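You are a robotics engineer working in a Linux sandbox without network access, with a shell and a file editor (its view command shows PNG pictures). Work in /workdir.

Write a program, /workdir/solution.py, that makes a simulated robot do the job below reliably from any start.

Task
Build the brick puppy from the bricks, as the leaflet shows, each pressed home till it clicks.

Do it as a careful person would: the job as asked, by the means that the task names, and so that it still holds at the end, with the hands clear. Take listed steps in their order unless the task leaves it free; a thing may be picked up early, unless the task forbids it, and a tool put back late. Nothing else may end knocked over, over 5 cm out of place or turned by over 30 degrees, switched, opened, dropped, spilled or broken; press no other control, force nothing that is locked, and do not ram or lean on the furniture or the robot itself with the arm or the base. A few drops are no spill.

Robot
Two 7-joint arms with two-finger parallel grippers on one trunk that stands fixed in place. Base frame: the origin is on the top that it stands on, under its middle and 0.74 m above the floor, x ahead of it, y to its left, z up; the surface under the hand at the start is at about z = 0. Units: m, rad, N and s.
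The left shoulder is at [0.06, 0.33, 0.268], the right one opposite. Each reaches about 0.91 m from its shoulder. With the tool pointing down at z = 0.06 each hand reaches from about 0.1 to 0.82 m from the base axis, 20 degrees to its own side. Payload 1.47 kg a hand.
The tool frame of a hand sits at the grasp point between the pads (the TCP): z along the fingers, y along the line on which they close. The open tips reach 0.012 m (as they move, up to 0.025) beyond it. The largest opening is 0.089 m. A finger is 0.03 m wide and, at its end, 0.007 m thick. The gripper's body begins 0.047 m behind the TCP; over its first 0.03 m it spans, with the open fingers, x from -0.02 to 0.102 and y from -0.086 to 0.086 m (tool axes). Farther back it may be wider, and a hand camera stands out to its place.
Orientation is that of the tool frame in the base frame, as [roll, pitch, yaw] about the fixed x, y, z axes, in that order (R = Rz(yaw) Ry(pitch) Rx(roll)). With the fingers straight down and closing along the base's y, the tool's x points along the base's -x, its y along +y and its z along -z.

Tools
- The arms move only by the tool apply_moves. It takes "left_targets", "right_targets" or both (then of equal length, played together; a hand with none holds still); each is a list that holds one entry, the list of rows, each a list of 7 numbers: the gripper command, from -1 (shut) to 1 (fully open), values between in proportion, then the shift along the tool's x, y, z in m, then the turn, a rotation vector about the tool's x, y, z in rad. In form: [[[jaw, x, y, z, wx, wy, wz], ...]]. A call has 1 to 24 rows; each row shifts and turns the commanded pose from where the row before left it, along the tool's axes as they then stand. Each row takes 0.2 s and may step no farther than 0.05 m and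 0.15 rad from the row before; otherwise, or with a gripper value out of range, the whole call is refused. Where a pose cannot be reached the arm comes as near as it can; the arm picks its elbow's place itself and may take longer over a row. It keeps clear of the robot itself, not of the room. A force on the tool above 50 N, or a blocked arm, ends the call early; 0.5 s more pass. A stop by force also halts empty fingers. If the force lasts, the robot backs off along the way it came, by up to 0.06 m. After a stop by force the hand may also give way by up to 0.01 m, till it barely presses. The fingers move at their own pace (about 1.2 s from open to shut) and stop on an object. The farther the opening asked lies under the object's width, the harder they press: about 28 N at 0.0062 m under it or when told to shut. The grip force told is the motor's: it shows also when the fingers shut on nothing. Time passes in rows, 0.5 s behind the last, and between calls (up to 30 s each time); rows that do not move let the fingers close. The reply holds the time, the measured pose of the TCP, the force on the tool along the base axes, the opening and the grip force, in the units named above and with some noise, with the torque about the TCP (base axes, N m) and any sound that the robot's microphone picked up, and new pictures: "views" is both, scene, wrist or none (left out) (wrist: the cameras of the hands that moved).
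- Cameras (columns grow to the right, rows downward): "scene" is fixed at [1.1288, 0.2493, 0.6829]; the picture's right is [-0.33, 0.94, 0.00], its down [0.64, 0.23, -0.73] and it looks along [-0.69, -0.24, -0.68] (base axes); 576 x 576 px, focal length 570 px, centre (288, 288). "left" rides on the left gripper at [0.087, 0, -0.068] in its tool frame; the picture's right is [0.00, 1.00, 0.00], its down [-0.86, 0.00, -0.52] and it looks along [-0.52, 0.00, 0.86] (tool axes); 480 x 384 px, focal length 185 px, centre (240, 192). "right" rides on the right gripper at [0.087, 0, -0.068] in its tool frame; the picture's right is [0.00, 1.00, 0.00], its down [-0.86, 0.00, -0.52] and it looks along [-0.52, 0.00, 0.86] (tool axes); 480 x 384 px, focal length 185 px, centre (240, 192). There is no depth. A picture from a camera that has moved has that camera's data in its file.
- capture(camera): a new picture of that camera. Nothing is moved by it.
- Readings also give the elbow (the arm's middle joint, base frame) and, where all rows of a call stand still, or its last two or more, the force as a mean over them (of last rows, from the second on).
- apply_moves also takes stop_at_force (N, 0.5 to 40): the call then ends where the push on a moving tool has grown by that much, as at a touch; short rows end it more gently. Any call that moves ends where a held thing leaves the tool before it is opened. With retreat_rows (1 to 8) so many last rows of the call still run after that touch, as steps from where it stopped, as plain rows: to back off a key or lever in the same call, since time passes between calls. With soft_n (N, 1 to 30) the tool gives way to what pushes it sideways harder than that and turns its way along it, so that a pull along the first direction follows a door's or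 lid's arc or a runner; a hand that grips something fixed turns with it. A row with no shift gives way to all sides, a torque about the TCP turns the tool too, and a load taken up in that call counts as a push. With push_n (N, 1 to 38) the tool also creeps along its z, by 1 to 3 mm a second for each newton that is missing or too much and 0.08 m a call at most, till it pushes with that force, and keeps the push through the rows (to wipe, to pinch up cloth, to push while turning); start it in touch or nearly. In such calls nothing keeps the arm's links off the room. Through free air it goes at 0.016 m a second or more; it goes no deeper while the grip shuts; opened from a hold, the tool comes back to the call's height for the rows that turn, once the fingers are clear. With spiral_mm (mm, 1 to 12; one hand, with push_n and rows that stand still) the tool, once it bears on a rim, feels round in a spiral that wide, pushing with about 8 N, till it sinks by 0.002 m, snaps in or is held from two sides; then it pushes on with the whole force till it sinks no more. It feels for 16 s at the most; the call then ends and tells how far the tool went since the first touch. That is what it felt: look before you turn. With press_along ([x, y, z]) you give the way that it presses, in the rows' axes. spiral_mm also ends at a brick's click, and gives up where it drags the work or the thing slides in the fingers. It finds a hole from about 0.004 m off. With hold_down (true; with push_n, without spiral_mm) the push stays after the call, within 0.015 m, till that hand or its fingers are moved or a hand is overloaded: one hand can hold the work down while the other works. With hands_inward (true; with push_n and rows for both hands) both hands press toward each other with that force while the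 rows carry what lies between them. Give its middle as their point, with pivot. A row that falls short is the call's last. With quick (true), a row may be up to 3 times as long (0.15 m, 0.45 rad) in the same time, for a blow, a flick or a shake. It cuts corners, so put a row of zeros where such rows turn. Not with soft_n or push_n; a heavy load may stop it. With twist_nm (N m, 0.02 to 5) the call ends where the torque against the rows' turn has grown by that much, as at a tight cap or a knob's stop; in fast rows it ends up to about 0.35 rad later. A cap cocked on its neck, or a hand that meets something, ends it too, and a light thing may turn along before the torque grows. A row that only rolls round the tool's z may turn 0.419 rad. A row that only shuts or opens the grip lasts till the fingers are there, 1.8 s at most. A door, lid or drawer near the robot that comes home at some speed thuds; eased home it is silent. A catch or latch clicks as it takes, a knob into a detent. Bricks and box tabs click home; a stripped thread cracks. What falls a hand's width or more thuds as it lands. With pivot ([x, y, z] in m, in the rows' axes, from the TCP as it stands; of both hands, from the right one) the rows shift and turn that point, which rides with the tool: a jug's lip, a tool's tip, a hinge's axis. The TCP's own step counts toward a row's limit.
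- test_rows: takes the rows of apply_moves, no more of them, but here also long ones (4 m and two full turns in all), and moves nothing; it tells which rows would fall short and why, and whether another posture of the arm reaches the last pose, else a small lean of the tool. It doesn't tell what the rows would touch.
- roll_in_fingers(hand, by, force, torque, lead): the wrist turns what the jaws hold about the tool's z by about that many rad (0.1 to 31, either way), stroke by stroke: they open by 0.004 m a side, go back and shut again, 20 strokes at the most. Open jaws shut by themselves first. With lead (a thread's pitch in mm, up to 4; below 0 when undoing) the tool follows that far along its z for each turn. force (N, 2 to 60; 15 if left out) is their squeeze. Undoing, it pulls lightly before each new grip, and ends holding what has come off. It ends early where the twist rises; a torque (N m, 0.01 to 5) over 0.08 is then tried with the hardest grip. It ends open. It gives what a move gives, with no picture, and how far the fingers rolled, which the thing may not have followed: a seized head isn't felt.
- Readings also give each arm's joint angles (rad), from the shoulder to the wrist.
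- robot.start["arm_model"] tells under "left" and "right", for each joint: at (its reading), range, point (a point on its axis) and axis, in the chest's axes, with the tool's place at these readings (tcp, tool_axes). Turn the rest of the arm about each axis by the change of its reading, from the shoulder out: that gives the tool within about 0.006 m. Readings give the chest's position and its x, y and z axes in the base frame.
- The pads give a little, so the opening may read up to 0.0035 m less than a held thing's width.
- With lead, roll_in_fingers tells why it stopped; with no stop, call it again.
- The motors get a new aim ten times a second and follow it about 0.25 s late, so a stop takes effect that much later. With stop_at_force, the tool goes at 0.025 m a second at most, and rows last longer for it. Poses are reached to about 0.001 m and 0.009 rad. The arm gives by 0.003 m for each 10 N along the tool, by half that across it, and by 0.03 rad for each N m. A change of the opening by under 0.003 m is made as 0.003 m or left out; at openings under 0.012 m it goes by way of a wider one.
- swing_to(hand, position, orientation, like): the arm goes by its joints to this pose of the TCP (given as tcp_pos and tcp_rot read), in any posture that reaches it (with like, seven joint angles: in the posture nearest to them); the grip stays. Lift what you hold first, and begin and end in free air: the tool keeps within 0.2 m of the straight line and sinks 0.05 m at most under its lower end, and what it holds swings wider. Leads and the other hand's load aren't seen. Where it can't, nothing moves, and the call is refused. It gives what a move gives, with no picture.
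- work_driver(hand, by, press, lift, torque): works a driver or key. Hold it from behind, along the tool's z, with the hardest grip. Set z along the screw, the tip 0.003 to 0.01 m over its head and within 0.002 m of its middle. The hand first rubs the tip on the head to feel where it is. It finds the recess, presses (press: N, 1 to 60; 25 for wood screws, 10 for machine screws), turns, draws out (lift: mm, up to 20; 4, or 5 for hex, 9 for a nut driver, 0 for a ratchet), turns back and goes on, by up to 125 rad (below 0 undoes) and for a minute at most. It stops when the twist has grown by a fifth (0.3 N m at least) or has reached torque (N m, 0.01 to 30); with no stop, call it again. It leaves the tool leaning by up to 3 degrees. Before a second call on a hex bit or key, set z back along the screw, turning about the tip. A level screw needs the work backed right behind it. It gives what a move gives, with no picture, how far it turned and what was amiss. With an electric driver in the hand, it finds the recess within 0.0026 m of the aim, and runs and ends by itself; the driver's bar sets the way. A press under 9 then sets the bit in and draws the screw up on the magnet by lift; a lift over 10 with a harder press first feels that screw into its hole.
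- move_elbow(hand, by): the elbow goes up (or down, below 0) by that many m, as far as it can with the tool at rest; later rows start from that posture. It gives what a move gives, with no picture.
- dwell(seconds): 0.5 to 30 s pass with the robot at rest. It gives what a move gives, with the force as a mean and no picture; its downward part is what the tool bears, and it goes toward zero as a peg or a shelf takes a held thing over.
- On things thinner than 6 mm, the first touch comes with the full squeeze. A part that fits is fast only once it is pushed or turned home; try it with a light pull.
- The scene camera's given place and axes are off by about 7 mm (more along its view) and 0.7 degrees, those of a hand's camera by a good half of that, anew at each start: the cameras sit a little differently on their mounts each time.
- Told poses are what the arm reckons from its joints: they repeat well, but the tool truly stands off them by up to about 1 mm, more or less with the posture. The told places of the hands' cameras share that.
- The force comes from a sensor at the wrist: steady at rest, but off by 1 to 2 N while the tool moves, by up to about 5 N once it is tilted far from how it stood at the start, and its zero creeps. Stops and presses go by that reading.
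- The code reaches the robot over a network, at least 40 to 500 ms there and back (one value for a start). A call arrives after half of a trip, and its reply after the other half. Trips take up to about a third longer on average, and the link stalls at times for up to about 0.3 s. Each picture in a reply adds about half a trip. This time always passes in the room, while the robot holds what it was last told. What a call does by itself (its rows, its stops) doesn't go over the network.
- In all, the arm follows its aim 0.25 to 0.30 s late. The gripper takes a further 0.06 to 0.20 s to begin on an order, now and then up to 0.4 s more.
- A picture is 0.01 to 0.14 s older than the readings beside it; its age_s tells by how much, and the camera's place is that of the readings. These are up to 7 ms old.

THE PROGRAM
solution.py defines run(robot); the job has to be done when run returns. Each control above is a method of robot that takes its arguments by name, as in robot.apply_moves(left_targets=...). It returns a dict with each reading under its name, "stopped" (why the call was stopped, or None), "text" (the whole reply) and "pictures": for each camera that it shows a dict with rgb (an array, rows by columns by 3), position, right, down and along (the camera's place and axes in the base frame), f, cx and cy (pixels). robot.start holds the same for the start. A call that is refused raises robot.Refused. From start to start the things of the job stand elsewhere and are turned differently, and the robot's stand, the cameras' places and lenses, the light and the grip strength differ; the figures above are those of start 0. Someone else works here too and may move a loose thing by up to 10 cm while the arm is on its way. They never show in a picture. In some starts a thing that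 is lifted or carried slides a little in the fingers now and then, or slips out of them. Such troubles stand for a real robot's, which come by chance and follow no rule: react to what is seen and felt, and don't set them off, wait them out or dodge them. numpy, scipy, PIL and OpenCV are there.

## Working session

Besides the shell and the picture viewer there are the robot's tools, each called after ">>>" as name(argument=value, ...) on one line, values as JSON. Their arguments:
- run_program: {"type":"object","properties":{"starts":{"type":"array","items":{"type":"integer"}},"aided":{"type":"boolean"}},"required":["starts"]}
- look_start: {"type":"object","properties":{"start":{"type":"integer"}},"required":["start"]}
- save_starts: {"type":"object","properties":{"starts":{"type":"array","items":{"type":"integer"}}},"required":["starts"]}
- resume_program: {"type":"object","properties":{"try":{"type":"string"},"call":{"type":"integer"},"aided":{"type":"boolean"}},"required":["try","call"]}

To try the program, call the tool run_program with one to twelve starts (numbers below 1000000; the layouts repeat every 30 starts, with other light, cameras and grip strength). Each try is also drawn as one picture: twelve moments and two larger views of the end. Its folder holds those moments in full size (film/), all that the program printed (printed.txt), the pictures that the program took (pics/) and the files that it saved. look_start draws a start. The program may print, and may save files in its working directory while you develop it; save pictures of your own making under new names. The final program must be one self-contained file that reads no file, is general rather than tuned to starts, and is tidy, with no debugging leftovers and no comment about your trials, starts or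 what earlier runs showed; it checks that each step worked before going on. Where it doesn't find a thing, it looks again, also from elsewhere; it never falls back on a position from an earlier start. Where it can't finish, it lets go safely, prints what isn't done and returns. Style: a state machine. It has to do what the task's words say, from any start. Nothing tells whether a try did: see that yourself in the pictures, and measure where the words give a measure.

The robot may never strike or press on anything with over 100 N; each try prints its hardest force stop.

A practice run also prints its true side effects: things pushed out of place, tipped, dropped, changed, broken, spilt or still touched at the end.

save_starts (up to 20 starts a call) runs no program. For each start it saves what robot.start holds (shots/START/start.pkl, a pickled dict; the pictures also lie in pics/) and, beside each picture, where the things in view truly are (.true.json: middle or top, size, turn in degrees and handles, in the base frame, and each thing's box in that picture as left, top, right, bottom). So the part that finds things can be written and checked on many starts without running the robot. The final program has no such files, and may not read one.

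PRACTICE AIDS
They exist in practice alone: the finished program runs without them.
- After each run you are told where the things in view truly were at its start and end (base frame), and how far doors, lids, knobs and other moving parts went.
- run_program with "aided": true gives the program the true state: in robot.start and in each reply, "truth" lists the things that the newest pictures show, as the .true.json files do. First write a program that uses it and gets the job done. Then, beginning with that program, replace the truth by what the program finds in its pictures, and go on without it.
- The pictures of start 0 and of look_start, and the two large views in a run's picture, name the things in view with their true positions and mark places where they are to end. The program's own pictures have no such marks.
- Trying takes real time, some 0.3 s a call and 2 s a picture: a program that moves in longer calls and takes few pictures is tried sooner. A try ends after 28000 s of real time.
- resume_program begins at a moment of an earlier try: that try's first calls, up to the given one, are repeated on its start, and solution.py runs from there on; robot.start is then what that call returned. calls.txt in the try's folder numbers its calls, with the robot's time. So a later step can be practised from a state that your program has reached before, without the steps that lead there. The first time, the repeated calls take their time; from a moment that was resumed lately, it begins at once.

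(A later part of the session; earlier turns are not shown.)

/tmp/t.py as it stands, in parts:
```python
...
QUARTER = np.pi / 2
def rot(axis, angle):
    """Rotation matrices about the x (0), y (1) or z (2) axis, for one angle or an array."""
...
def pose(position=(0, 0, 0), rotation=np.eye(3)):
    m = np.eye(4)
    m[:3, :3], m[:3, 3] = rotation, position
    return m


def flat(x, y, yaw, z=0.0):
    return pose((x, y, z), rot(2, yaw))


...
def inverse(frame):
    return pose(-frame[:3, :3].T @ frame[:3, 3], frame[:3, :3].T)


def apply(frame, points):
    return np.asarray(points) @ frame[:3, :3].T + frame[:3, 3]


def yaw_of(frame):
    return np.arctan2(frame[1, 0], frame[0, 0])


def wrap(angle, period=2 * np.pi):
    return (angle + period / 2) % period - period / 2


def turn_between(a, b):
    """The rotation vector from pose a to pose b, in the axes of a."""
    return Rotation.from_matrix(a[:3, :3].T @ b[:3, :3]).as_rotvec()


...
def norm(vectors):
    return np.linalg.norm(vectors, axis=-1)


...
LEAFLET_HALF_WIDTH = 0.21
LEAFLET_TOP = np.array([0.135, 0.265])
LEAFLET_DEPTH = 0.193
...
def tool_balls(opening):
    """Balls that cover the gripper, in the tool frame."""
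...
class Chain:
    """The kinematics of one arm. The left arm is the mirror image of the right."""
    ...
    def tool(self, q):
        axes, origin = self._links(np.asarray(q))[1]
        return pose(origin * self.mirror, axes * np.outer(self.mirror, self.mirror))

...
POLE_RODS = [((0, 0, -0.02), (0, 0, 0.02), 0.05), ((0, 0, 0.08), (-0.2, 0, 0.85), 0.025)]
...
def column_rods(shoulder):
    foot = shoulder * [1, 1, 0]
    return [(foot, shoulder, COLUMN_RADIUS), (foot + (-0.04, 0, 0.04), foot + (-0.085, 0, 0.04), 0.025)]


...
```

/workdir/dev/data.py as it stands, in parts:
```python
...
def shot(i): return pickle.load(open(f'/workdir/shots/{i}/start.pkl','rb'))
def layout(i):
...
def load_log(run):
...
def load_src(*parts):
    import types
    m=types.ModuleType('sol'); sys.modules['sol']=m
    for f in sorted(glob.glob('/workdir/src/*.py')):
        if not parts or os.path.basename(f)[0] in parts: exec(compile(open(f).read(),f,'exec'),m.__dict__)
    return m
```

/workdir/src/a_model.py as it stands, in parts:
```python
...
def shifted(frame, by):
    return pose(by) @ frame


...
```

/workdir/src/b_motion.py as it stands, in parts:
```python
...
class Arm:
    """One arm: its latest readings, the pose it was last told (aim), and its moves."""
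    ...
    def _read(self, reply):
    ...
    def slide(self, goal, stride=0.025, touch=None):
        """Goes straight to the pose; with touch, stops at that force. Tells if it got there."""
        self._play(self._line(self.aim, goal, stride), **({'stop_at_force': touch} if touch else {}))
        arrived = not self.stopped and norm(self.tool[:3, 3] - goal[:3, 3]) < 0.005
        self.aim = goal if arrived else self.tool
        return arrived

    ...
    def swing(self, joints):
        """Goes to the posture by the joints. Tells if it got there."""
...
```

View /workdir/v/m.png

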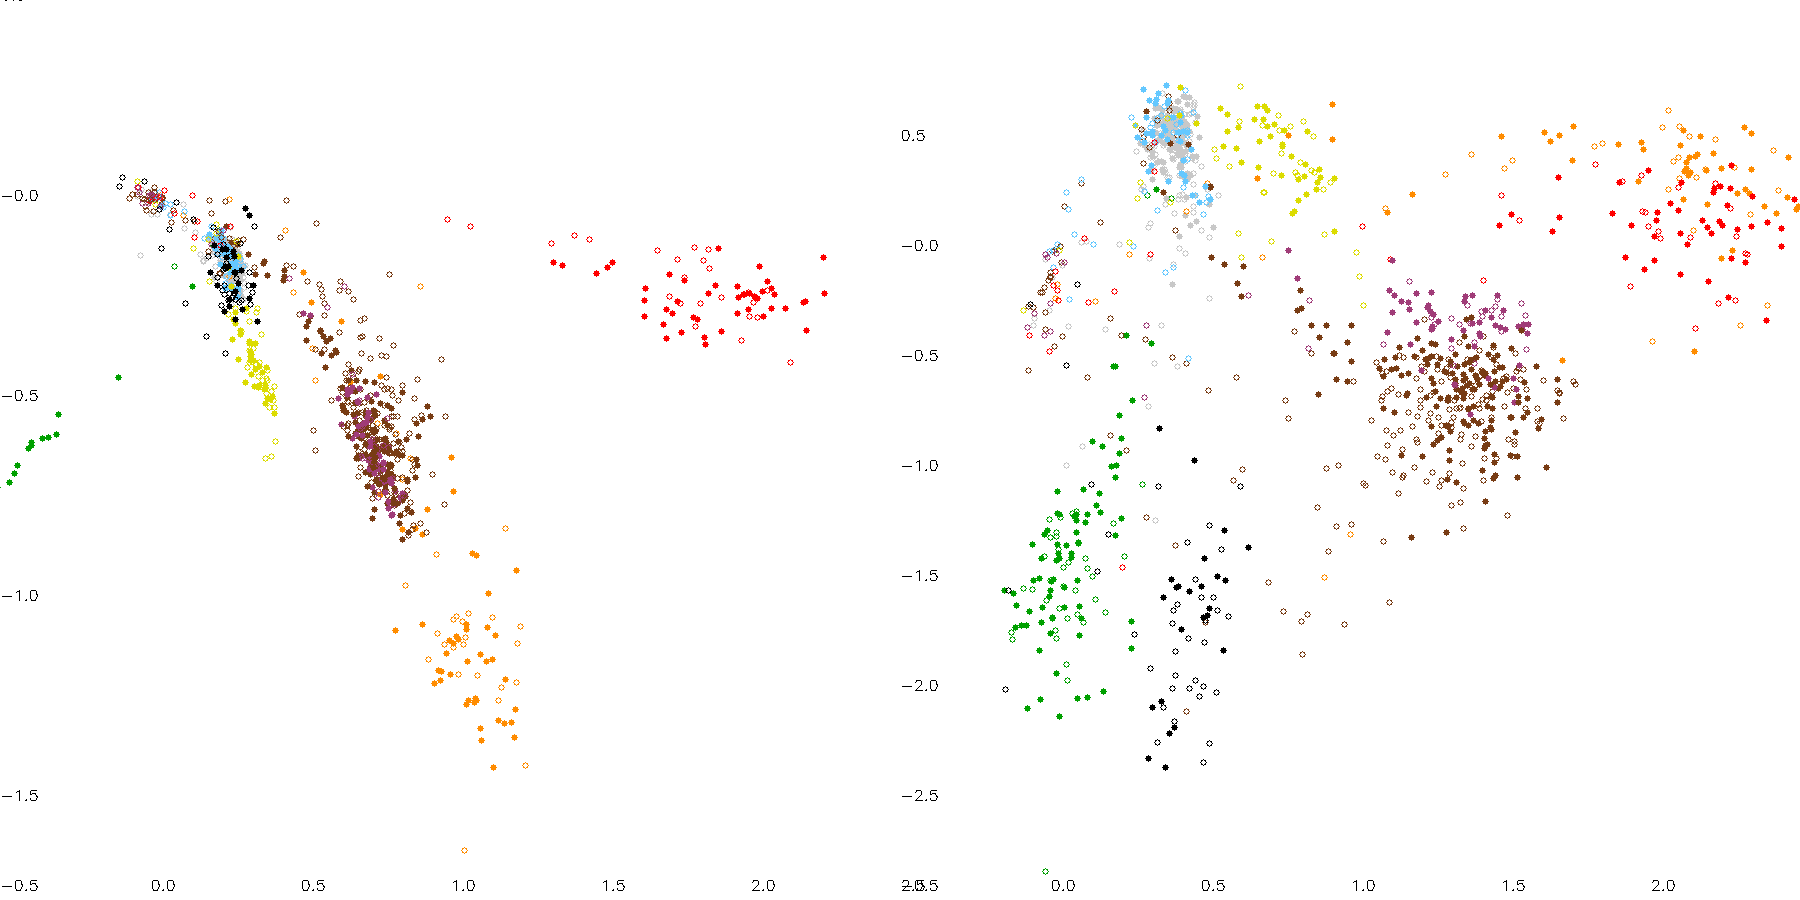

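```bash
cd /workdir && cat > dev/t_view.py <<'E'
from data import *
S=load_src('a','b')
from types import SimpleNamespace as NS
log=load_log(sys.argv[1])
start=log[0][2]
chains={h:S.Chain(h,start['arm_model'][h]['range']) for h in ('left','right')}
last=start; tiles=[]
for name,kw,r in log:
    if not isinstance(r,dict): continue
    if 'left_tcp_pos' in r: last=r
    for cam,p in r['pictures'].items():
        if name=='start' and cam!='scene': continue
        balls=[]
        for h in chains:
            m,rad=chains[h].balls(np.array(last[h+'_joint angles'])[None],S.tool_balls(last[h+'_grip_width']))
            balls.append(np.c_[m[0],rad])
            for a,b,r_ in S.column_rods(chains[h].shoulder): balls.append(np.c_[np.linspace(a,b,8),np.full(8,r_)])
        for a,b,r_ in S.POLE_RODS: balls.append(np.c_[np.linspace(a,b,30),np.full(30,r_)])
        balls=np.vstack(balls)
        H,W=p['rgb'].shape[:2]
        u,v=np.meshgrid(np.arange(W),np.arange(H))
        d=np.array(p['along'])+((u+.5-p['cx'])/p['f'])[...,None]*p['right']+((v+.5-p['cy'])/p['f'])[...,None]*p['down']
        d/=S.norm(d)[...,None]
        c=balls[:,:3]-p['position']; dist=S.norm(c); k=dist>balls[:,3]+0.01
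        hid=((d@(c[k]/dist[k,None]).T)>np.sqrt(1-(balls[k,3]/dist[k])**2)).any(-1)
        im=p['rgb'].copy()
        cs,_=cv2.findContours(hid.astype('u1'),cv2.RETR_LIST,cv2.CHAIN_APPROX_NONE); cv2.drawContours(im,cs,-1,(255,0,255),1)
        if cam=='scene': im=cv2.resize(im,(480,384))
        tiles.append(im)
        if cam!='scene':
            T=S.pose(last[cam+'_tcp_pos'],S.Rotation.from_euler('xyz',last[cam+'_tcp_rot']).as_matrix())
            C=S.pose(p['position'],np.c_[p['right'],p['down'],p['along']]); M=S.inverse(T)@C; print(cam,M[:3,3],M[:3,2])
tiles=tiles[1:2]+tiles[2:9]
cv2.imwrite('v/m.png',np.vstack([np.hstack(tiles[k:k+4]) for k in (0,4)])[...,::-1])
E
python dev/t_view.py 009_start31
```

```text
left [ 0.0871  0.0001 -0.0676] [-0.5191 -0.0018  0.8547]
left [ 0.0867  0.0009 -0.0675] [-0.5149 -0.002   0.8572]
left [ 0.0859 -0.     -0.0673] [-0.5165  0.0016  0.8563]
left [ 0.0867 -0.0006 -0.0675] [-0.519   0.0019  0.8547]
right [ 0.0862 -0.0005 -0.0677] [-0.5187 -0.0015  0.855 ]
right [ 0.0858  0.0006 -0.0677] [-0.5189  0.0032  0.8549]
right [ 0.0874  0.0007 -0.0677] [-0.5153  0.0025  0.857 ]
right [ 0.0872 -0.0008 -0.0677] [-0.5156  0.      0.8569]
```

View /workdir/v/m.png

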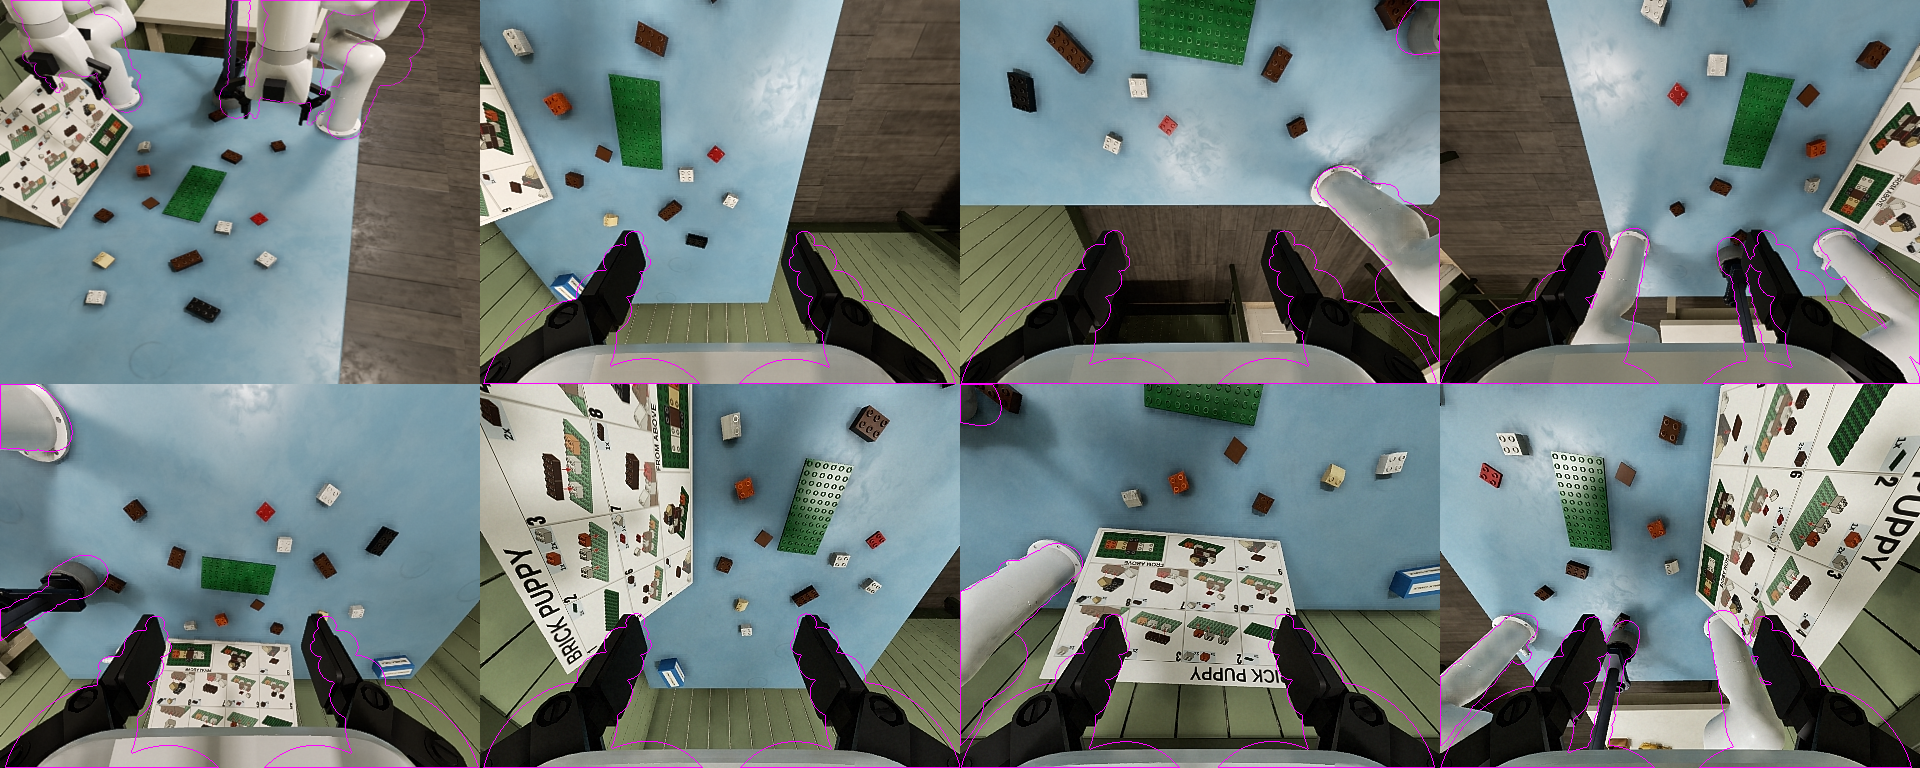

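```bash
cd /workdir && cat > dev/t_mount.py <<'E'
from data import *
S=load_src('a','b')
def TC(r,p,cam):
    T=S.pose(r[cam+'_tcp_pos'],S.Rotation.from_euler('xyz',r[cam+'_tcp_rot']).as_matrix())
    C=S.pose(p['position'],S.Rotation.from_matrix(np.c_[p['right'],p['down'],p['along']]).as_matrix()); return T,C
Ms=[]
for i in range(40):
    s=shot(i)
    for cam in ('left','right'):
        T,C=TC(s,s['pictures'][cam],cam); M=S.inverse(T)@C; Ms.append(np.r_[M[:3,3],M[:3,2],M[2,0]])
Ms=np.array(Ms); print(Ms.mean(0),Ms.std(0)*1000)
M0=S.pose([.087,0,-.068],np.c_[[0,1,0],[-.8557,0,-.5175],[-.5175,0,.8557]])
for run in ('009_start30','009_start31'):
  log=load_log(run); last=log[0][2]
  ch={h:S.Chain(h,last['arm_model'][h]['range']) for h in ('left','right')}
  for name,kw,r in log:
    if not isinstance(r,dict): continue
    if 'left_tcp_pos' in r: last=r
    for cam,p in r['pictures'].items():
        if cam=='scene': continue
        T,C=TC(last,p,cam); T2=C@S.inverse(M0); F=ch[cam].tool(last[cam+'_joint angles'])
        print(name,cam,'cam-tool',(T2[:3,3]-T[:3,3])*1000,np.degrees(T[:3,:3]@S.turn_between(T,T2)).round(2),'fk-tool',((F[:3,3]-T[:3,3])*1000).round(1),np.degrees(T[:3,:3]@S.turn_between(T,F)).round(2),T2[:3,3],list(r.keys())[:6] if name=='capture' and cam=='x' else '')
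print([r for n,k,r in log if n=='capture'][1].keys())
E
python dev/t_mount.py
```

```text
[ 0.0866  0.     -0.0677 -0.5172  0.0001  0.8559 -0.0002] [0.4696 0.524  0.2788 0.8786 1.0519 0.531  1.171 ]
start right cam-tool [ 0.0218  0.7839 -0.4024] [ 0.01  0.07 -0.02] fk-tool [-0.1  0.2 -0.4] [-0.01 -0.06  0.04] [ 0.4208 -0.1917  0.2421] 
start left cam-tool [ 0.7311  0.013  -0.3903] [-0.01  0.06 -0.01] fk-tool [ 0.1 -0.4 -0. ] [-0.07 -0.06 -0.  ] [0.3807 0.0953 0.2901] 
capture left cam-tool [ 0.7311 -0.471  -0.9903] [-0.01  0.06 -0.  ] fk-tool [ 0.3  0.1 -0.6] [ 0.05 -0.02 -0.06] [0.3806 0.095  0.3589] 
capture left cam-tool [-0.0486  0.0632 -0.5933] [-0.09  0.08 -0.04] fk-tool [ 0.1  0.3 -0.5] [-0.08  0.08  0.04] [0.3803 0.0959 0.3589] 
capture left cam-tool [ 0.0164  0.063  -0.3641] [ 0.01  0.04 -0.  ] fk-tool [0.3 0.2 0.3] [-0.02 -0.09  0.03] [0.3804 0.096  0.3587] 
capture left cam-tool [ 0.7135 -0.4916 -0.5835] [-0.01  0.03 -0.05] fk-tool [ 0.3  0.3 -0.4] [-0.02 -0.01  0.05] [0.3812 0.0953 0.3583] 
capture right cam-tool [-0.2027  0.7876 -0.5337] [ 0.02  0.09 -0.02] fk-tool [ 0.3 -0.3 -0.4] [-0.   -0.01 -0.16] [ 0.4198 -0.1916  0.3592] 
capture right cam-tool [-0.056  -0.2898 -0.3874] [0.04 0.06 0.07] fk-tool [-0.1  0.  -0.4] [-0.06 -0.    0.08] [ 0.4197 -0.1927  0.3589] 
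capture right cam-tool [-0.66    0.6362 -0.2842] [-0.08  0.03  0.12] fk-tool [ 0.3 -0.2  0.1] [-0.06 -0.03  0.05] [ 0.419  -0.192   0.3589] 
capture right cam-tool [-0.0538  0.9846  0.0531] [-0.03  0.07  0.05] fk-tool [ 0.1  0.1 -0.8] [-0.15  0.07  0.01] [ 0.4196 -0.1921  0.3594] 
start right cam-tool [ 0.9046 -0.7448 -0.4684] [-0.13 -0.09  0.07] fk-tool [-0.  -0.1 -0.2] [ 0.05 -0.04  0.06] [ 0.4214 -0.1935  0.3169] 
start left cam-tool [ 0.005  -0.1934 -0.2395] [-0.18 -0.06  0.02] fk-tool [ 0.   0.1 -0.6] [0.02 0.03 0.01] [0.426  0.1807 0.2602] 
capture left cam-tool [ 0.063  -0.0477 -0.2647] [-0.13 -0.11  0.01] fk-tool [-0.  -0.2 -0.3] [ 0.   -0.04 -0.  ] [0.4257 0.1805 0.3596] 
capture left cam-tool [-0.6817  0.1009 -0.8012] [-0.17 -0.1  -0.05] fk-tool [-0.4 -0.4 -0.8] [ 0.03  0.06 -0.1 ] [0.4251 0.1807 0.3587] 
capture left cam-tool [-1.0186 -0.0636 -0.806 ] [-0.12 -0.07 -0.02] fk-tool [ 0.1 -0.4 -0.1] [-0.    0.02 -0.02] [0.4243 0.1798 0.3579] 
capture left cam-tool [-0.4185 -0.4545 -0.3653] [-0.1  -0.12  0.01] fk-tool [ 0.1 -0.5  0.2] [-0.02 -0.12 -0.01] [0.425  0.1791 0.3581] 
capture right cam-tool [ 0.895  -0.6673 -0.1804] [-0.08 -0.08 -0.03] fk-tool [-0.2 -0.1 -0.3] [ 0.03  0.03 -0.03] [ 0.421  -0.1934  0.3595] 
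capture right cam-tool [ 0.9593 -1.309  -0.2011] [-0.09 -0.14  0.12] fk-tool [ 0.5 -0.7 -0.4] [ 0.02 -0.03 -0.08] [ 0.4208 -0.1943  0.3598] 
capture right cam-tool [ 0.5424 -0.9349 -0.5499] [-0.12 -0.15  0.08] fk-tool [-0.1  0.2 -0.2] [-0.    0.01  0.11] [ 0.4203 -0.1943  0.3593] 
capture right cam-tool [ 0.6689 -0.359  -0.4714] [-0.13 -0.06  0.1 ] fk-tool [ 0.3 -0.6 -0. ] [ 0.08  0.02 -0.06] [ 0.4204 -0.1935  0.3592] 
dict_keys(['stopped', 'text', 'taken', 'truth', 'pictures'])
```

```bash
cd /workdir && cat > dev/exp_cam.py <<'E'


def run(robot):
    M0 = pose([.087, 0, -.068], np.c_[[0, 1, 0], [-.8557, 0, -.5175], [-.5175, 0, .8557]])
    arm = Arm(robot, 'right')
    def show(tag, p):
        C = pose(p['position'], Rotation.from_matrix(np.c_[p['right'], p['down'], p['along']]).as_matrix())
        T = arm.tool; T2 = C @ inverse(M0)
        print(tag, T[:3, 3], 'cam', T2[:3, 3], ((T2[:3, 3] - T[:3, 3]) * 1000).round(2), np.degrees(T[:3, :3] @ turn_between(T, T2)).round(2), p['age_s'])
    def both():
        show('cap ', robot.capture(camera='right')['pictures']['right'])
        r = robot.apply_moves(right_targets=[[[1, 0, 0, 0, 0, 0, 0]]], views='wrist'); arm._read(r)
        show('rows', r['pictures']['right'])
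    both(); both()
    arm.slide(shifted(arm.aim, (0, 0.05, -0.08))); both(); both()
    arm.slide(shifted(arm.aim, (0.002, 0, 0))); both()
    arm.slide(shifted(arm.aim, (0, 0.002, 0))); both()
    arm.slide(shifted(arm.aim, (0, 0, -0.03))); both()
    for k in range(3):
        q = arm.joints.copy(); q[6] += 1.5; arm.swing(q); both()
    both()
E
cat src/a_model.py src/b_motion.py dev/exp_cam.py dev/wrap.py > solution.py; python - <<'E'
import sys; sys.path.insert(0,'/workdir/dev')
from data import *
for n,k,r in load_log('009_start31'):
    if isinstance(r,dict) and 'left_tcp_pos' in r: print(n,r['left_tcp_pos'],r['left_tcp_rot'],r['right_tcp_pos'],r['right_tcp_rot'])
print([r['taken'] for n,k,r in load_log('009_start31') if n=='capture'][1])
E
```

```text
start [0.426, 0.1809, 0.2604] [3.141, 0.002, -3.141] [0.4205, -0.1928, 0.3174] [-3.14, 0.0, -3.138]
move_elbow [0.4258, 0.1807, 0.2603] [3.141, 0.002, -3.141] [0.4205, -0.1928, 0.3173] [-3.14, 0.0, -3.138]
apply_moves [0.4255, 0.1803, 0.3598] [3.141, 0.003, -3.141] [0.4205, -0.1928, 0.3173] [-3.14, 0.0, -3.138]
move_elbow [0.4257, 0.1806, 0.3599] [3.141, 0.002, -3.141] [0.4204, -0.1929, 0.3173] [-3.14, 0.0, -3.136]
apply_moves [0.4256, 0.1805, 0.3599] [3.141, 0.002, -3.141] [0.4199, -0.1926, 0.3599] [-3.141, 0.001, -3.136]
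swing_to [0.4258, 0.1806, 0.3595] [-3.141, 0.003, -1.566] [0.4201, -0.1927, 0.3597] [-3.14, 0.0, -3.136]
swing_to [0.4253, 0.1799, 0.3587] [-3.14, 0.0, 0.003] [0.4201, -0.1927, 0.3597] [-3.14, 0.0, -3.136]
swing_to [0.4254, 0.1796, 0.3585] [-3.141, 0.002, 1.583] [0.4201, -0.1927, 0.3597] [-3.14, 0.0, -3.136]
swing_to [0.4254, 0.1796, 0.3586] [-3.142, 0.002, 1.581] [0.4198, -0.193, 0.36] [-3.141, 0.003, 1.576]
swing_to [0.4254, 0.1796, 0.3586] [-3.142, 0.002, 1.581] [0.4198, -0.1934, 0.3598] [3.138, 0.002, -0.017]
swing_to [0.4254, 0.1797, 0.3586] [-3.142, 0.002, 1.581] [0.4197, -0.1931, 0.3597] [3.14, -0.002, -1.613]
```

>>> run_program(starts=[31], aided=true)

```text
start 31: the program ran to its end; ended at 28 s after 29 calls; force stops 0; side effects: none; picture: runs/010_start31/film.png
truly, at the start (base frame, m): green base plate middle [0.427, 0.008, 0.005], turned -7.0 degrees; white two-by-two brick middle [0.785, -0.106, 0.012], turned -82.0 degrees; white two-by-two brick middle [0.538, 0.105, 0.012], turned -91.0 degrees; orange two-by-two brick middle [0.379, -0.143, 0.012], turned 21.0 degrees; brown two-by-three brick middle [0.095, -0.013, 0.012], turned 142.0 degrees; brown two-by-three brick middle [0.276, 0.067, 0.012], turned -114.0 degrees; white two-by-two brick middle [0.615, 0.216, 0.012], turned 152.0 degrees; brown two-by-two brick middle [0.205, 0.18, 0.012], turned 122.0 degrees; brown two-by-two brick middle [0.554, -0.18, 0.012], turned 69.0 degrees; white two-by-two sloped brick middle [0.281, -0.174, 0.012], turned -81.0 degrees; red two-by-two building plate middle [0.489, 0.178, 0.005], turned 140.0 degrees; brown two-by-four brick middle [0.651, 0.048, 0.012], turned 131.0 degrees; black two-by-four brick middle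 [0.77, 0.115, 0.012], turned 71.0 degrees; beige two-by-two sloped brick middle [0.686, -0.128, 0.012], turned 71.0 degrees; brown two-by-two building tile middle [0.487, -0.089, 0.003], turned -123.0 degrees; leaflet middle [0.396, -0.347, 0.133], turned 176.0 degrees
truly, at the end (base frame, m): green base plate middle [0.427, 0.008, 0.005], turned -7.0 degrees; white two-by-two brick middle [0.785, -0.106, 0.012], turned -82.0 degrees; white two-by-two brick middle [0.538, 0.105, 0.012], turned -91.0 degrees; orange two-by-two brick middle [0.379, -0.143, 0.012], turned 21.0 degrees; brown two-by-three brick middle [0.095, -0.013, 0.012], turned 142.0 degrees; brown two-by-three brick middle [0.276, 0.067, 0.012], turned -114.0 degrees; white two-by-two brick middle [0.615, 0.216, 0.012], turned 152.0 degrees; brown two-by-two brick middle [0.205, 0.18, 0.012], turned 122.0 degrees; brown two-by-two brick middle [0.554, -0.18, 0.012], turned 69.0 degrees; white two-by-two sloped brick middle [0.281, -0.174, 0.012], turned -81.0 degrees; red two-by-two building plate middle [0.489, 0.178, 0.005], turned 140.0 degrees; brown two-by-four brick middle [0.651, 0.048, 0.012], turned 131.0 degrees; black two-by-four brick middle [0.77, 0.115, 0.012], turned 71.0 degrees; beige two-by-two sloped brick middle [0.686, -0.128, 0.012], turned 71.0 degrees; brown two-by-two building tile middle [0.487, -0.089, 0.003], turned -123.0 degrees; leaflet middle [0.396, -0.347, 0.133], turned 176.0 degrees
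cap  [ 0.4205 -0.1928  0.3174] cam [ 0.4213 -0.1937  0.3168] [ 0.8  -0.88 -0.57] [-0.13 -0.08  0.05] 0.037
rows [ 0.4204 -0.193   0.3174] cam [ 0.4213 -0.1937  0.3169] [ 0.9  -0.68 -0.47] [-0.13 -0.09  0.04] 0.051
cap  [ 0.4204 -0.193   0.3174] cam [ 0.4213 -0.1937  0.3169] [ 0.9  -0.68 -0.47] [-0.13 -0.09  0.05] 0.036
rows [ 0.4204 -0.193   0.3173] cam [ 0.4213 -0.1937  0.3169] [ 0.9  -0.68 -0.37] [-0.13 -0.09  0.05] 0.049
cap  [ 0.4202 -0.1433  0.2366] cam [ 0.4213 -0.1442  0.2368] [ 1.12 -0.9   0.25] [-0.03 -0.21  0.05] 0.023
rows [ 0.4205 -0.1434  0.2371] cam [ 0.4212 -0.1442  0.237 ] [ 0.73 -0.84 -0.14] [-0.12 -0.11  0.06] 0.033
cap  [ 0.4205 -0.1434  0.2371] cam [ 0.4212 -0.1443  0.237 ] [ 0.73 -0.85 -0.13] [-0.12 -0.11  0.06] 0.026
rows [ 0.4205 -0.1434  0.2371] cam [ 0.4212 -0.1443  0.237 ] [ 0.73 -0.85 -0.13] [-0.12 -0.11  0.06] 0.042
cap  [ 0.4223 -0.143   0.237 ] cam [ 0.4232 -0.1438  0.237 ] [ 0.93 -0.84 -0.04] [-0.13 -0.11 -0.04] 0.035
rows [ 0.4223 -0.143   0.237 ] cam [ 0.4232 -0.1438  0.2369] [ 0.93 -0.83 -0.14] [-0.12 -0.11 -0.04] 0.025
cap  [ 0.4219 -0.1411  0.237 ] cam [ 0.423  -0.1418  0.2371] [ 1.05 -0.72  0.09] [-0.13 -0.13 -0.03] 0.034
rows [ 0.4219 -0.1413  0.237 ] cam [ 0.4229 -0.1418  0.2371] [ 1.04 -0.52  0.08] [-0.12 -0.12 -0.03] 0.044
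cap  [ 0.4223 -0.1417  0.207 ] cam [ 0.4233 -0.1426  0.2071] [ 1.01 -0.86  0.14] [-0.13 -0.1   0.06] 0.046
rows [ 0.4222 -0.1417  0.2073] cam [ 0.4232 -0.1425  0.2073] [ 1.03 -0.81 -0.03] [-0.12 -0.11 -0.03] 0.053
cap  [ 0.4219 -0.1412  0.2077] cam [ 0.423  -0.1428  0.2075] [ 1.09 -1.58 -0.18] [-0.04 -0.09  0.14] 0.047
rows [ 0.4221 -0.1417  0.2077] cam [ 0.423  -0.1427  0.2076] [ 0.87 -0.97 -0.1 ] [-0.03 -0.02  0.08] 0.033
cap  [ 0.4225 -0.1421  0.2078] cam [ 0.4229 -0.1428  0.2075] [ 0.43 -0.74 -0.29] [-0.11 -0.13  0.17] 0.051
rows [ 0.4225 -0.1419  0.2078] cam [ 0.423  -0.1428  0.2075] [ 0.45 -0.88 -0.31] [-0.1  -0.14 -0.02] 0.044
cap  [ 0.423  -0.1423  0.2077] cam [ 0.4237 -0.1425  0.2075] [ 0.66 -0.24 -0.21] [-0.15 -0.06  0.17] 0.032
rows [ 0.423  -0.1423  0.2077] cam [ 0.4237 -0.1426  0.2075] [ 0.7  -0.25 -0.21] [-0.14 -0.06  0.09] 0.032
cap  [ 0.423  -0.1423  0.2077] cam [ 0.4237 -0.1426  0.2075] [ 0.7  -0.25 -0.21] [-0.14 -0.06  0.1 ] 0.051
rows [ 0.423  -0.1423  0.2077] cam [ 0.4237 -0.1426  0.2075] [ 0.7  -0.25 -0.21] [-0.14 -0.06 -0.02] 0.031
real 49 s, cpu 1 s
```

```bash
cd /workdir && cat > src/c_room.py <<'E'


# ----------------------------------------------------------------------------------------------
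# Pictures, and the room that they show
# ----------------------------------------------------------------------------------------------

TABLE_COLOUR = np.array([0.78, 1.0, 1.17], np.float32)
CAMERA_MOUNT = pose((0.0866, 0, -0.0677), rot(1, -0.5437) @ rot(2, QUARTER))
GRIPPER_ROW = 335
CELL = 0.005
GROUND = np.stack(np.meshgrid(np.arange(-0.9, 1.5, CELL), np.arange(-1.3, 1.3, CELL), [0.0],
                              indexing='ij'), axis=-1)[:, :, 0]


def entry(origins, directions, normals, offsets):
    """How far along each ray it enters a convex body (inf where it misses)."""
    rate = directions @ normals.T
    reach = (offsets - origins @ normals.T) / np.where(abs(rate) < 1e-9, 1e-9, rate)
    enters = np.where(rate <= -1e-9, reach, 0).max(-1)
    return np.where(enters < np.where(rate > -1e-9, reach, np.inf).min(-1), enters, np.inf)


def lookup(image, pixels, outside=0.0):
    """The image at pixel places that may lie between pixels."""
    places = pixels.reshape(-1, pixels.shape[-2], 2).astype(np.float32)
    values = cv2.remap(image.astype(np.float32, copy=False), places, None, cv2.INTER_LINEAR,
                       borderValue=(outside,) * 3)
    return values.reshape(pixels.shape[:-1] + image.shape[2:])


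def disc(radius):
    return cv2.getStructuringElement(cv2.MORPH_ELLIPSE, (2 * radius + 1,) * 2)


def grown(mask, radius):
    return cv2.dilate(mask.astype(np.uint8), disc(radius)) > 0


def patches(mask, least):
    """The connected parts of a mask that have so many pixels, the largest first."""
    count, labels, stats, _ = cv2.connectedComponentsWithStats(mask.astype(np.uint8))
    areas = stats[:, cv2.CC_STAT_AREA]
    return [labels == i for i in np.argsort(-areas) if i and areas[i] >= least]


def rectangle(points):
    """The smallest rectangle round points on the table: its pose (x along it) and half sizes."""
    middle, size, degrees = cv2.minAreaRect(points[:, :2].astype(np.float32))
    yaw = np.radians(degrees) + (QUARTER if size[1] > size[0] else 0)
    return flat(*middle, yaw), np.array([max(size), min(size)]) / 2


def robot_balls(arms):
    """Balls that cover all of the robot."""
    rods = POLE_RODS + [rod for arm in arms for rod in column_rods(arm.chain.shoulder)]
    balls = [np.column_stack([np.linspace(a, b, int(norm(np.subtract(b, a)) / 0.03) + 2),
                              np.full(int(norm(np.subtract(b, a)) / 0.03) + 2, r + 0.004)])
             for a, b, r in rods]
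    balls.append([(x, 0, 0.075, 0.032) for x in np.arange(-0.08, 0.05, 0.03)])
    for arm in arms:
        middles, radii = arm.chain.balls(arm.joints[None], tool_balls(arm.opening))
        balls += [np.column_stack([middles[0], radii]), [(*arm.chain.shoulder[:2], 0, 0.066)]]
    return np.vstack(balls)


class View:
    """A picture, the camera that took it, and where in it the robot is in the way."""

    def __init__(self, picture, camera, trim, balls):
        self.camera, self.f = camera, picture['f']
        self.centre = np.array([picture['cx'], picture['cy']]) - 0.5
        axes = np.column_stack([picture['right'], picture['down'], picture['along']])
        self.told = pose(picture['position'], Rotation.from_matrix(axes).as_matrix())
        self.pose = self.told @ trim
        self.tool = self.told @ inverse(CAMERA_MOUNT)
        self.shape = picture['rgb'].shape[:2]
        self.clear = ~self._covered(balls)
        self.colour = self._balanced(picture['rgb'].astype(np.float32))
        red, green, blue = np.moveaxis(cv2.GaussianBlur(self.colour, (0, 0), 0.6), -1, 0)
        self.blueness = (2 * blue - red - green) / (red + green + 0.2)
        self.table = (self.blueness > 0.1) & (self.blueness < 0.55) & (green > red) & (green > 0.2)

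    @property
    def eye(self):
        return self.pose[:3, 3]

    def project(self, points):
        """The pixels at which points are seen; those behind the camera fall far outside."""
        local = (points - self.eye) @ self.pose[:3, :3]
        ahead = local[..., 2:] > 0.005
        return np.where(ahead, local[..., :2] / local[..., 2:].clip(0.005) * self.f + self.centre, -1e4)

    def rays(self, pixels=None):
        """The unit directions in which the pixels look; of the whole picture, if none are given."""
        if pixels is None:
            pixels = np.stack(np.meshgrid(*map(np.arange, self.shape[::-1])), axis=-1)
        local = np.concatenate([(pixels - self.centre) / self.f, np.ones(pixels.shape[:-1] + (1,))], -1)
        return (local / norm(local)[..., None]) @ self.pose[:3, :3].T

    def on_level(self, pixels=None, height=0.0):
        """The points at this height that the pixels show."""
        rays = self.rays(pixels)
        return self.eye + rays * ((height - self.eye[2]) / rays[..., 2:].clip(max=-0.02))

    def _covered(self, balls):
        towards = balls[:, :3] - self.eye
        distance = norm(towards)
        outside = distance > balls[:, 3] + 0.01
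        rims = np.sqrt(1 - (balls[outside, 3] / distance[outside]) ** 2)
        cosines = self.rays()[::2, ::2] @ (towards / distance[:, None])[outside].T
        covered = grown((cosines > rims).any(-1).repeat(2, 0).repeat(2, 1), 2)
        if self.camera != 'scene':
            covered[GRIPPER_ROW:] = True
        return covered

    def _balanced(self, rgb):
        """The picture with its colour cast and brightness evened out by the table's colour."""
        red, green, blue = np.moveaxis(cv2.blur(rgb, (3, 3)), -1, 0) + 1
        bluish = self.clear & (blue > 1.15 * red) & (blue < 2 * red) & (blue > 0.95 * green) & (red > 30)
        if bluish.sum() < 500:
            return rgb / rgb.mean()
        tint = (blue / red)[bluish]
        return rgb / np.median(rgb[bluish][tint >= np.median(tint)], axis=0) * TABLE_COLOUR


class Room:
    """The table, the walls beside it, the leaflet and whatever else stands on the table."""

    def __init__(self):
        self.table, self.leaflet, self.walls, self.clutter = None, None, [], []

    def on_table(self, points, inset=0.0):
        frame, half = self.table
        return np.all(abs(apply(inverse(frame), points)[..., :2]) < half - inset, axis=-1)

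    def unhidden(self, view):
        """The pixels in which neither the robot nor the leaflet nor clutter hides the table."""
        bodies = [(frame, np.vstack([np.eye(3), -np.eye(3)]), np.tile(half, 2))
                  for frame, half in self.clutter]
        if self.leaflet is not None:
            back, up = LEAFLET_TOP / norm(LEAFLET_TOP)
            bodies.append((self.leaflet, np.array([X, -X, Y, Z, -Z, (0, -up, back)]),
                           np.array([LEAFLET_HALF_WIDTH] * 2 + [LEAFLET_DEPTH, LEAFLET_TOP[1], 0, 0])))
        rays, clear = view.rays(), view.clear
        for frame, normals, offsets in bodies:
            hit = entry(apply(inverse(frame), view.eye), rays @ frame[:3, :3], normals, offsets + 0.006)
            clear = clear & np.isinf(hit)
        return clear

    def _votes(self, views):
        """For each cell of the ground, how many views show it, and how many show table there."""
        shown = tables = 0
        for view in views:
            pixels, clear = view.project(GROUND), self.unhidden(view)
            shown = shown + lookup(clear, pixels)
            tables = tables + lookup(clear & view.table, pixels)
        return shown, tables

    def _find_table(self, shown, tables, share):
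        cells = (tables > 0.9) & (tables > share * shown)
        found = patches(cv2.morphologyEx(cells.astype(np.uint8), cv2.MORPH_OPEN, disc(3)), 4000)
        self.table = rectangle(GROUND[found[0]]) if found else None
        return bool(found)

    def _find_leaflet(self, shown, tables):
        """Looks for a long straight edge with table before it and none behind."""
        share = tables / (shown + 0.3)
        inside = self.on_table(GROUND, 0.01)
        before = np.where(inside & (shown > 0.5), share, 0.4)
        behind = np.where(inside, 1 - 2 * tables.clip(0, 1), -1)
        best = 0.0
        for yaw in yaw_of(self.table[0]) + np.radians(np.r_[-25:26, 155:206]):
            corner = flat(0, 0, yaw)
            reach = np.arange(-LEAFLET_HALF_WIDTH - 0.02, LEAFLET_HALF_WIDTH + 0.021, CELL)
            x, y = np.meshgrid(reach, reach, indexing='ij')
            along, back = np.moveaxis(apply(inverse(corner), np.stack([x, y, 0 * x], -1)), -1, 0)[:2]
            under = (abs(along) < LEAFLET_HALF_WIDTH) & (back > 0) & (back < 0.05)
            round_it = (abs(along) < LEAFLET_HALF_WIDTH + 0.02) & (back > -0.02) & (back < 0.02) & ~under
            score = sum(cv2.filter2D(image.astype(np.float32), -1, np.float32(kernel / kernel.sum()))
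                        for image, kernel in ((behind, under), (before, round_it)))
            if score.max() > best:
                best, self.leaflet = score.max(), flat(*GROUND.reshape(-1, 3)[score.argmax(), :2], yaw)
        self.score = best
        return best > 1.2

    def read(self, views):
        """Reads the room from views all round. Tells if the table and the leaflet were found."""
        self.__init__()
        votes = self._votes(views)
        if not (self._find_table(*votes, 0.25) and self._find_leaflet(*votes)):
            return False
        shown, tables = self._votes(views)
        if not self._find_table(shown, tables, 0.5):
            return False
        frame, half = self.table
        along, across = frame[:2, 0], frame[:2, 1] * np.sign(frame[:2, 1] @ self.leaflet[:2, 1])
        self.walls = [(normal, normal @ frame[:2, 3] + reach) for normal, reach in
                      ((across, half[1]), (along, half[0] + 0.12), (-along, half[0] + 0.12))]
        self.maps = shown, tables
        return True
E
cat > dev/t_room.py <<'E'
from data import *
import time
S=load_src('a','b','c')
from types import SimpleNamespace as NS
def views_of(log,upto=None,cams=('left','right','scene')):
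    start=log[0][2]; chains={h:S.Chain(h,start['arm_model'][h]['range']) for h in ('left','right')}
    last=start; V=[]
    for name,kw,r in log:
        if not isinstance(r,dict): continue
        if 'left_tcp_pos' in r: last=r
        for cam,p in r['pictures'].items():
            if cam not in cams: continue
            arms=[NS(chain=chains[h],joints=np.array(last[h+'_joint angles']),opening=last[h+'_grip_width']) for h in chains]
            v=S.View(p,cam,np.eye(4),S.robot_balls(arms)); v.rgb=p['rgb']; v.file=p['file']; v.truth=r.get('truth'); v.reading=last; V.append(v)
            if upto and len(V)>=upto: return V
    return V
if __name__=='__main__':
  tiles=[]
  for run in sys.argv[1:]:
    t=time.time(); V=views_of(load_log(run),10,('left','right')); t1=time.time()
    room=S.Room(); ok=room.read(V)
    i=int(run.split('start')[1]); L=[t for t in layout(i) if t['name']=='leaflet'][0]
    Lt=S.flat(*L['centre'][:2],np.radians(L['yaw']))@S.pose((0,-0.0965,0)); E=S.inverse(Lt)@room.leaflet
    print(run,ok,'score %.2f'%room.score,'table',room.table[0][:2,3],np.degrees(S.yaw_of(room.table[0])).round(1),room.table[1]*2,'leaflet err',E[:2,3],np.degrees(S.yaw_of(E)).round(1),'wall behind %.3f'%(room.walls[0][1]-room.walls[0][0]@Lt[:2,3]),'rel yaw %.1f'%np.degrees(S.wrap(S.yaw_of(Lt)-S.yaw_of(room.table[0]),np.pi)),'%.1f %.1f'%(t1-t,time.time()-t1))
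    shown,tables=room.maps
    im=np.dstack([tables/(shown+.01)*255]*3).astype('u1'); im[shown<.5]=(90,0,0)
    px=lambda P:np.round((np.asarray(P)[:,[1,0]]-S.GROUND[0,0,[1,0]])/S.CELL).astype(int)
    f,h=room.table; cv2.polylines(im,[px(S.apply(f,[(a*h[0],b*h[1],0) for a,b in((1,1),(1,-1),(-1,-1),(-1,1))]))],True,(0,0,255))
    cv2.polylines(im,[px(S.apply(room.leaflet,[(.21,0,0),(.21,.193,0),(-.21,.193,0),(-.21,0,0)]))],True,(0,255,0))
    tiles.append(im[::-1,::-1])
  while len(tiles)%4 and len(tiles)>4: tiles.append(0*im)
  cv2.imwrite('v/m.png',np.vstack([np.hstack(tiles[k:k+4]) for k in range(0,len(tiles),4)]))
E
python dev/t_room.py 009_start30 009_start31
```

```text
009_start30 True score 1.68 table [ 0.4463 -0.042 ] 0.6 [1.3864 0.8702] leaflet err [-0.0023  0.0014] 0.7 wall behind 0.213 rel yaw -1.6 0.9 6.4
009_start31 True score 1.54 table [ 0.4475 -0.0525] 0.0 [1.405 0.895] leaflet err [0.0121 0.0101] -1.3 wall behind 0.249 rel yaw -4.0 0.7 6.3
```

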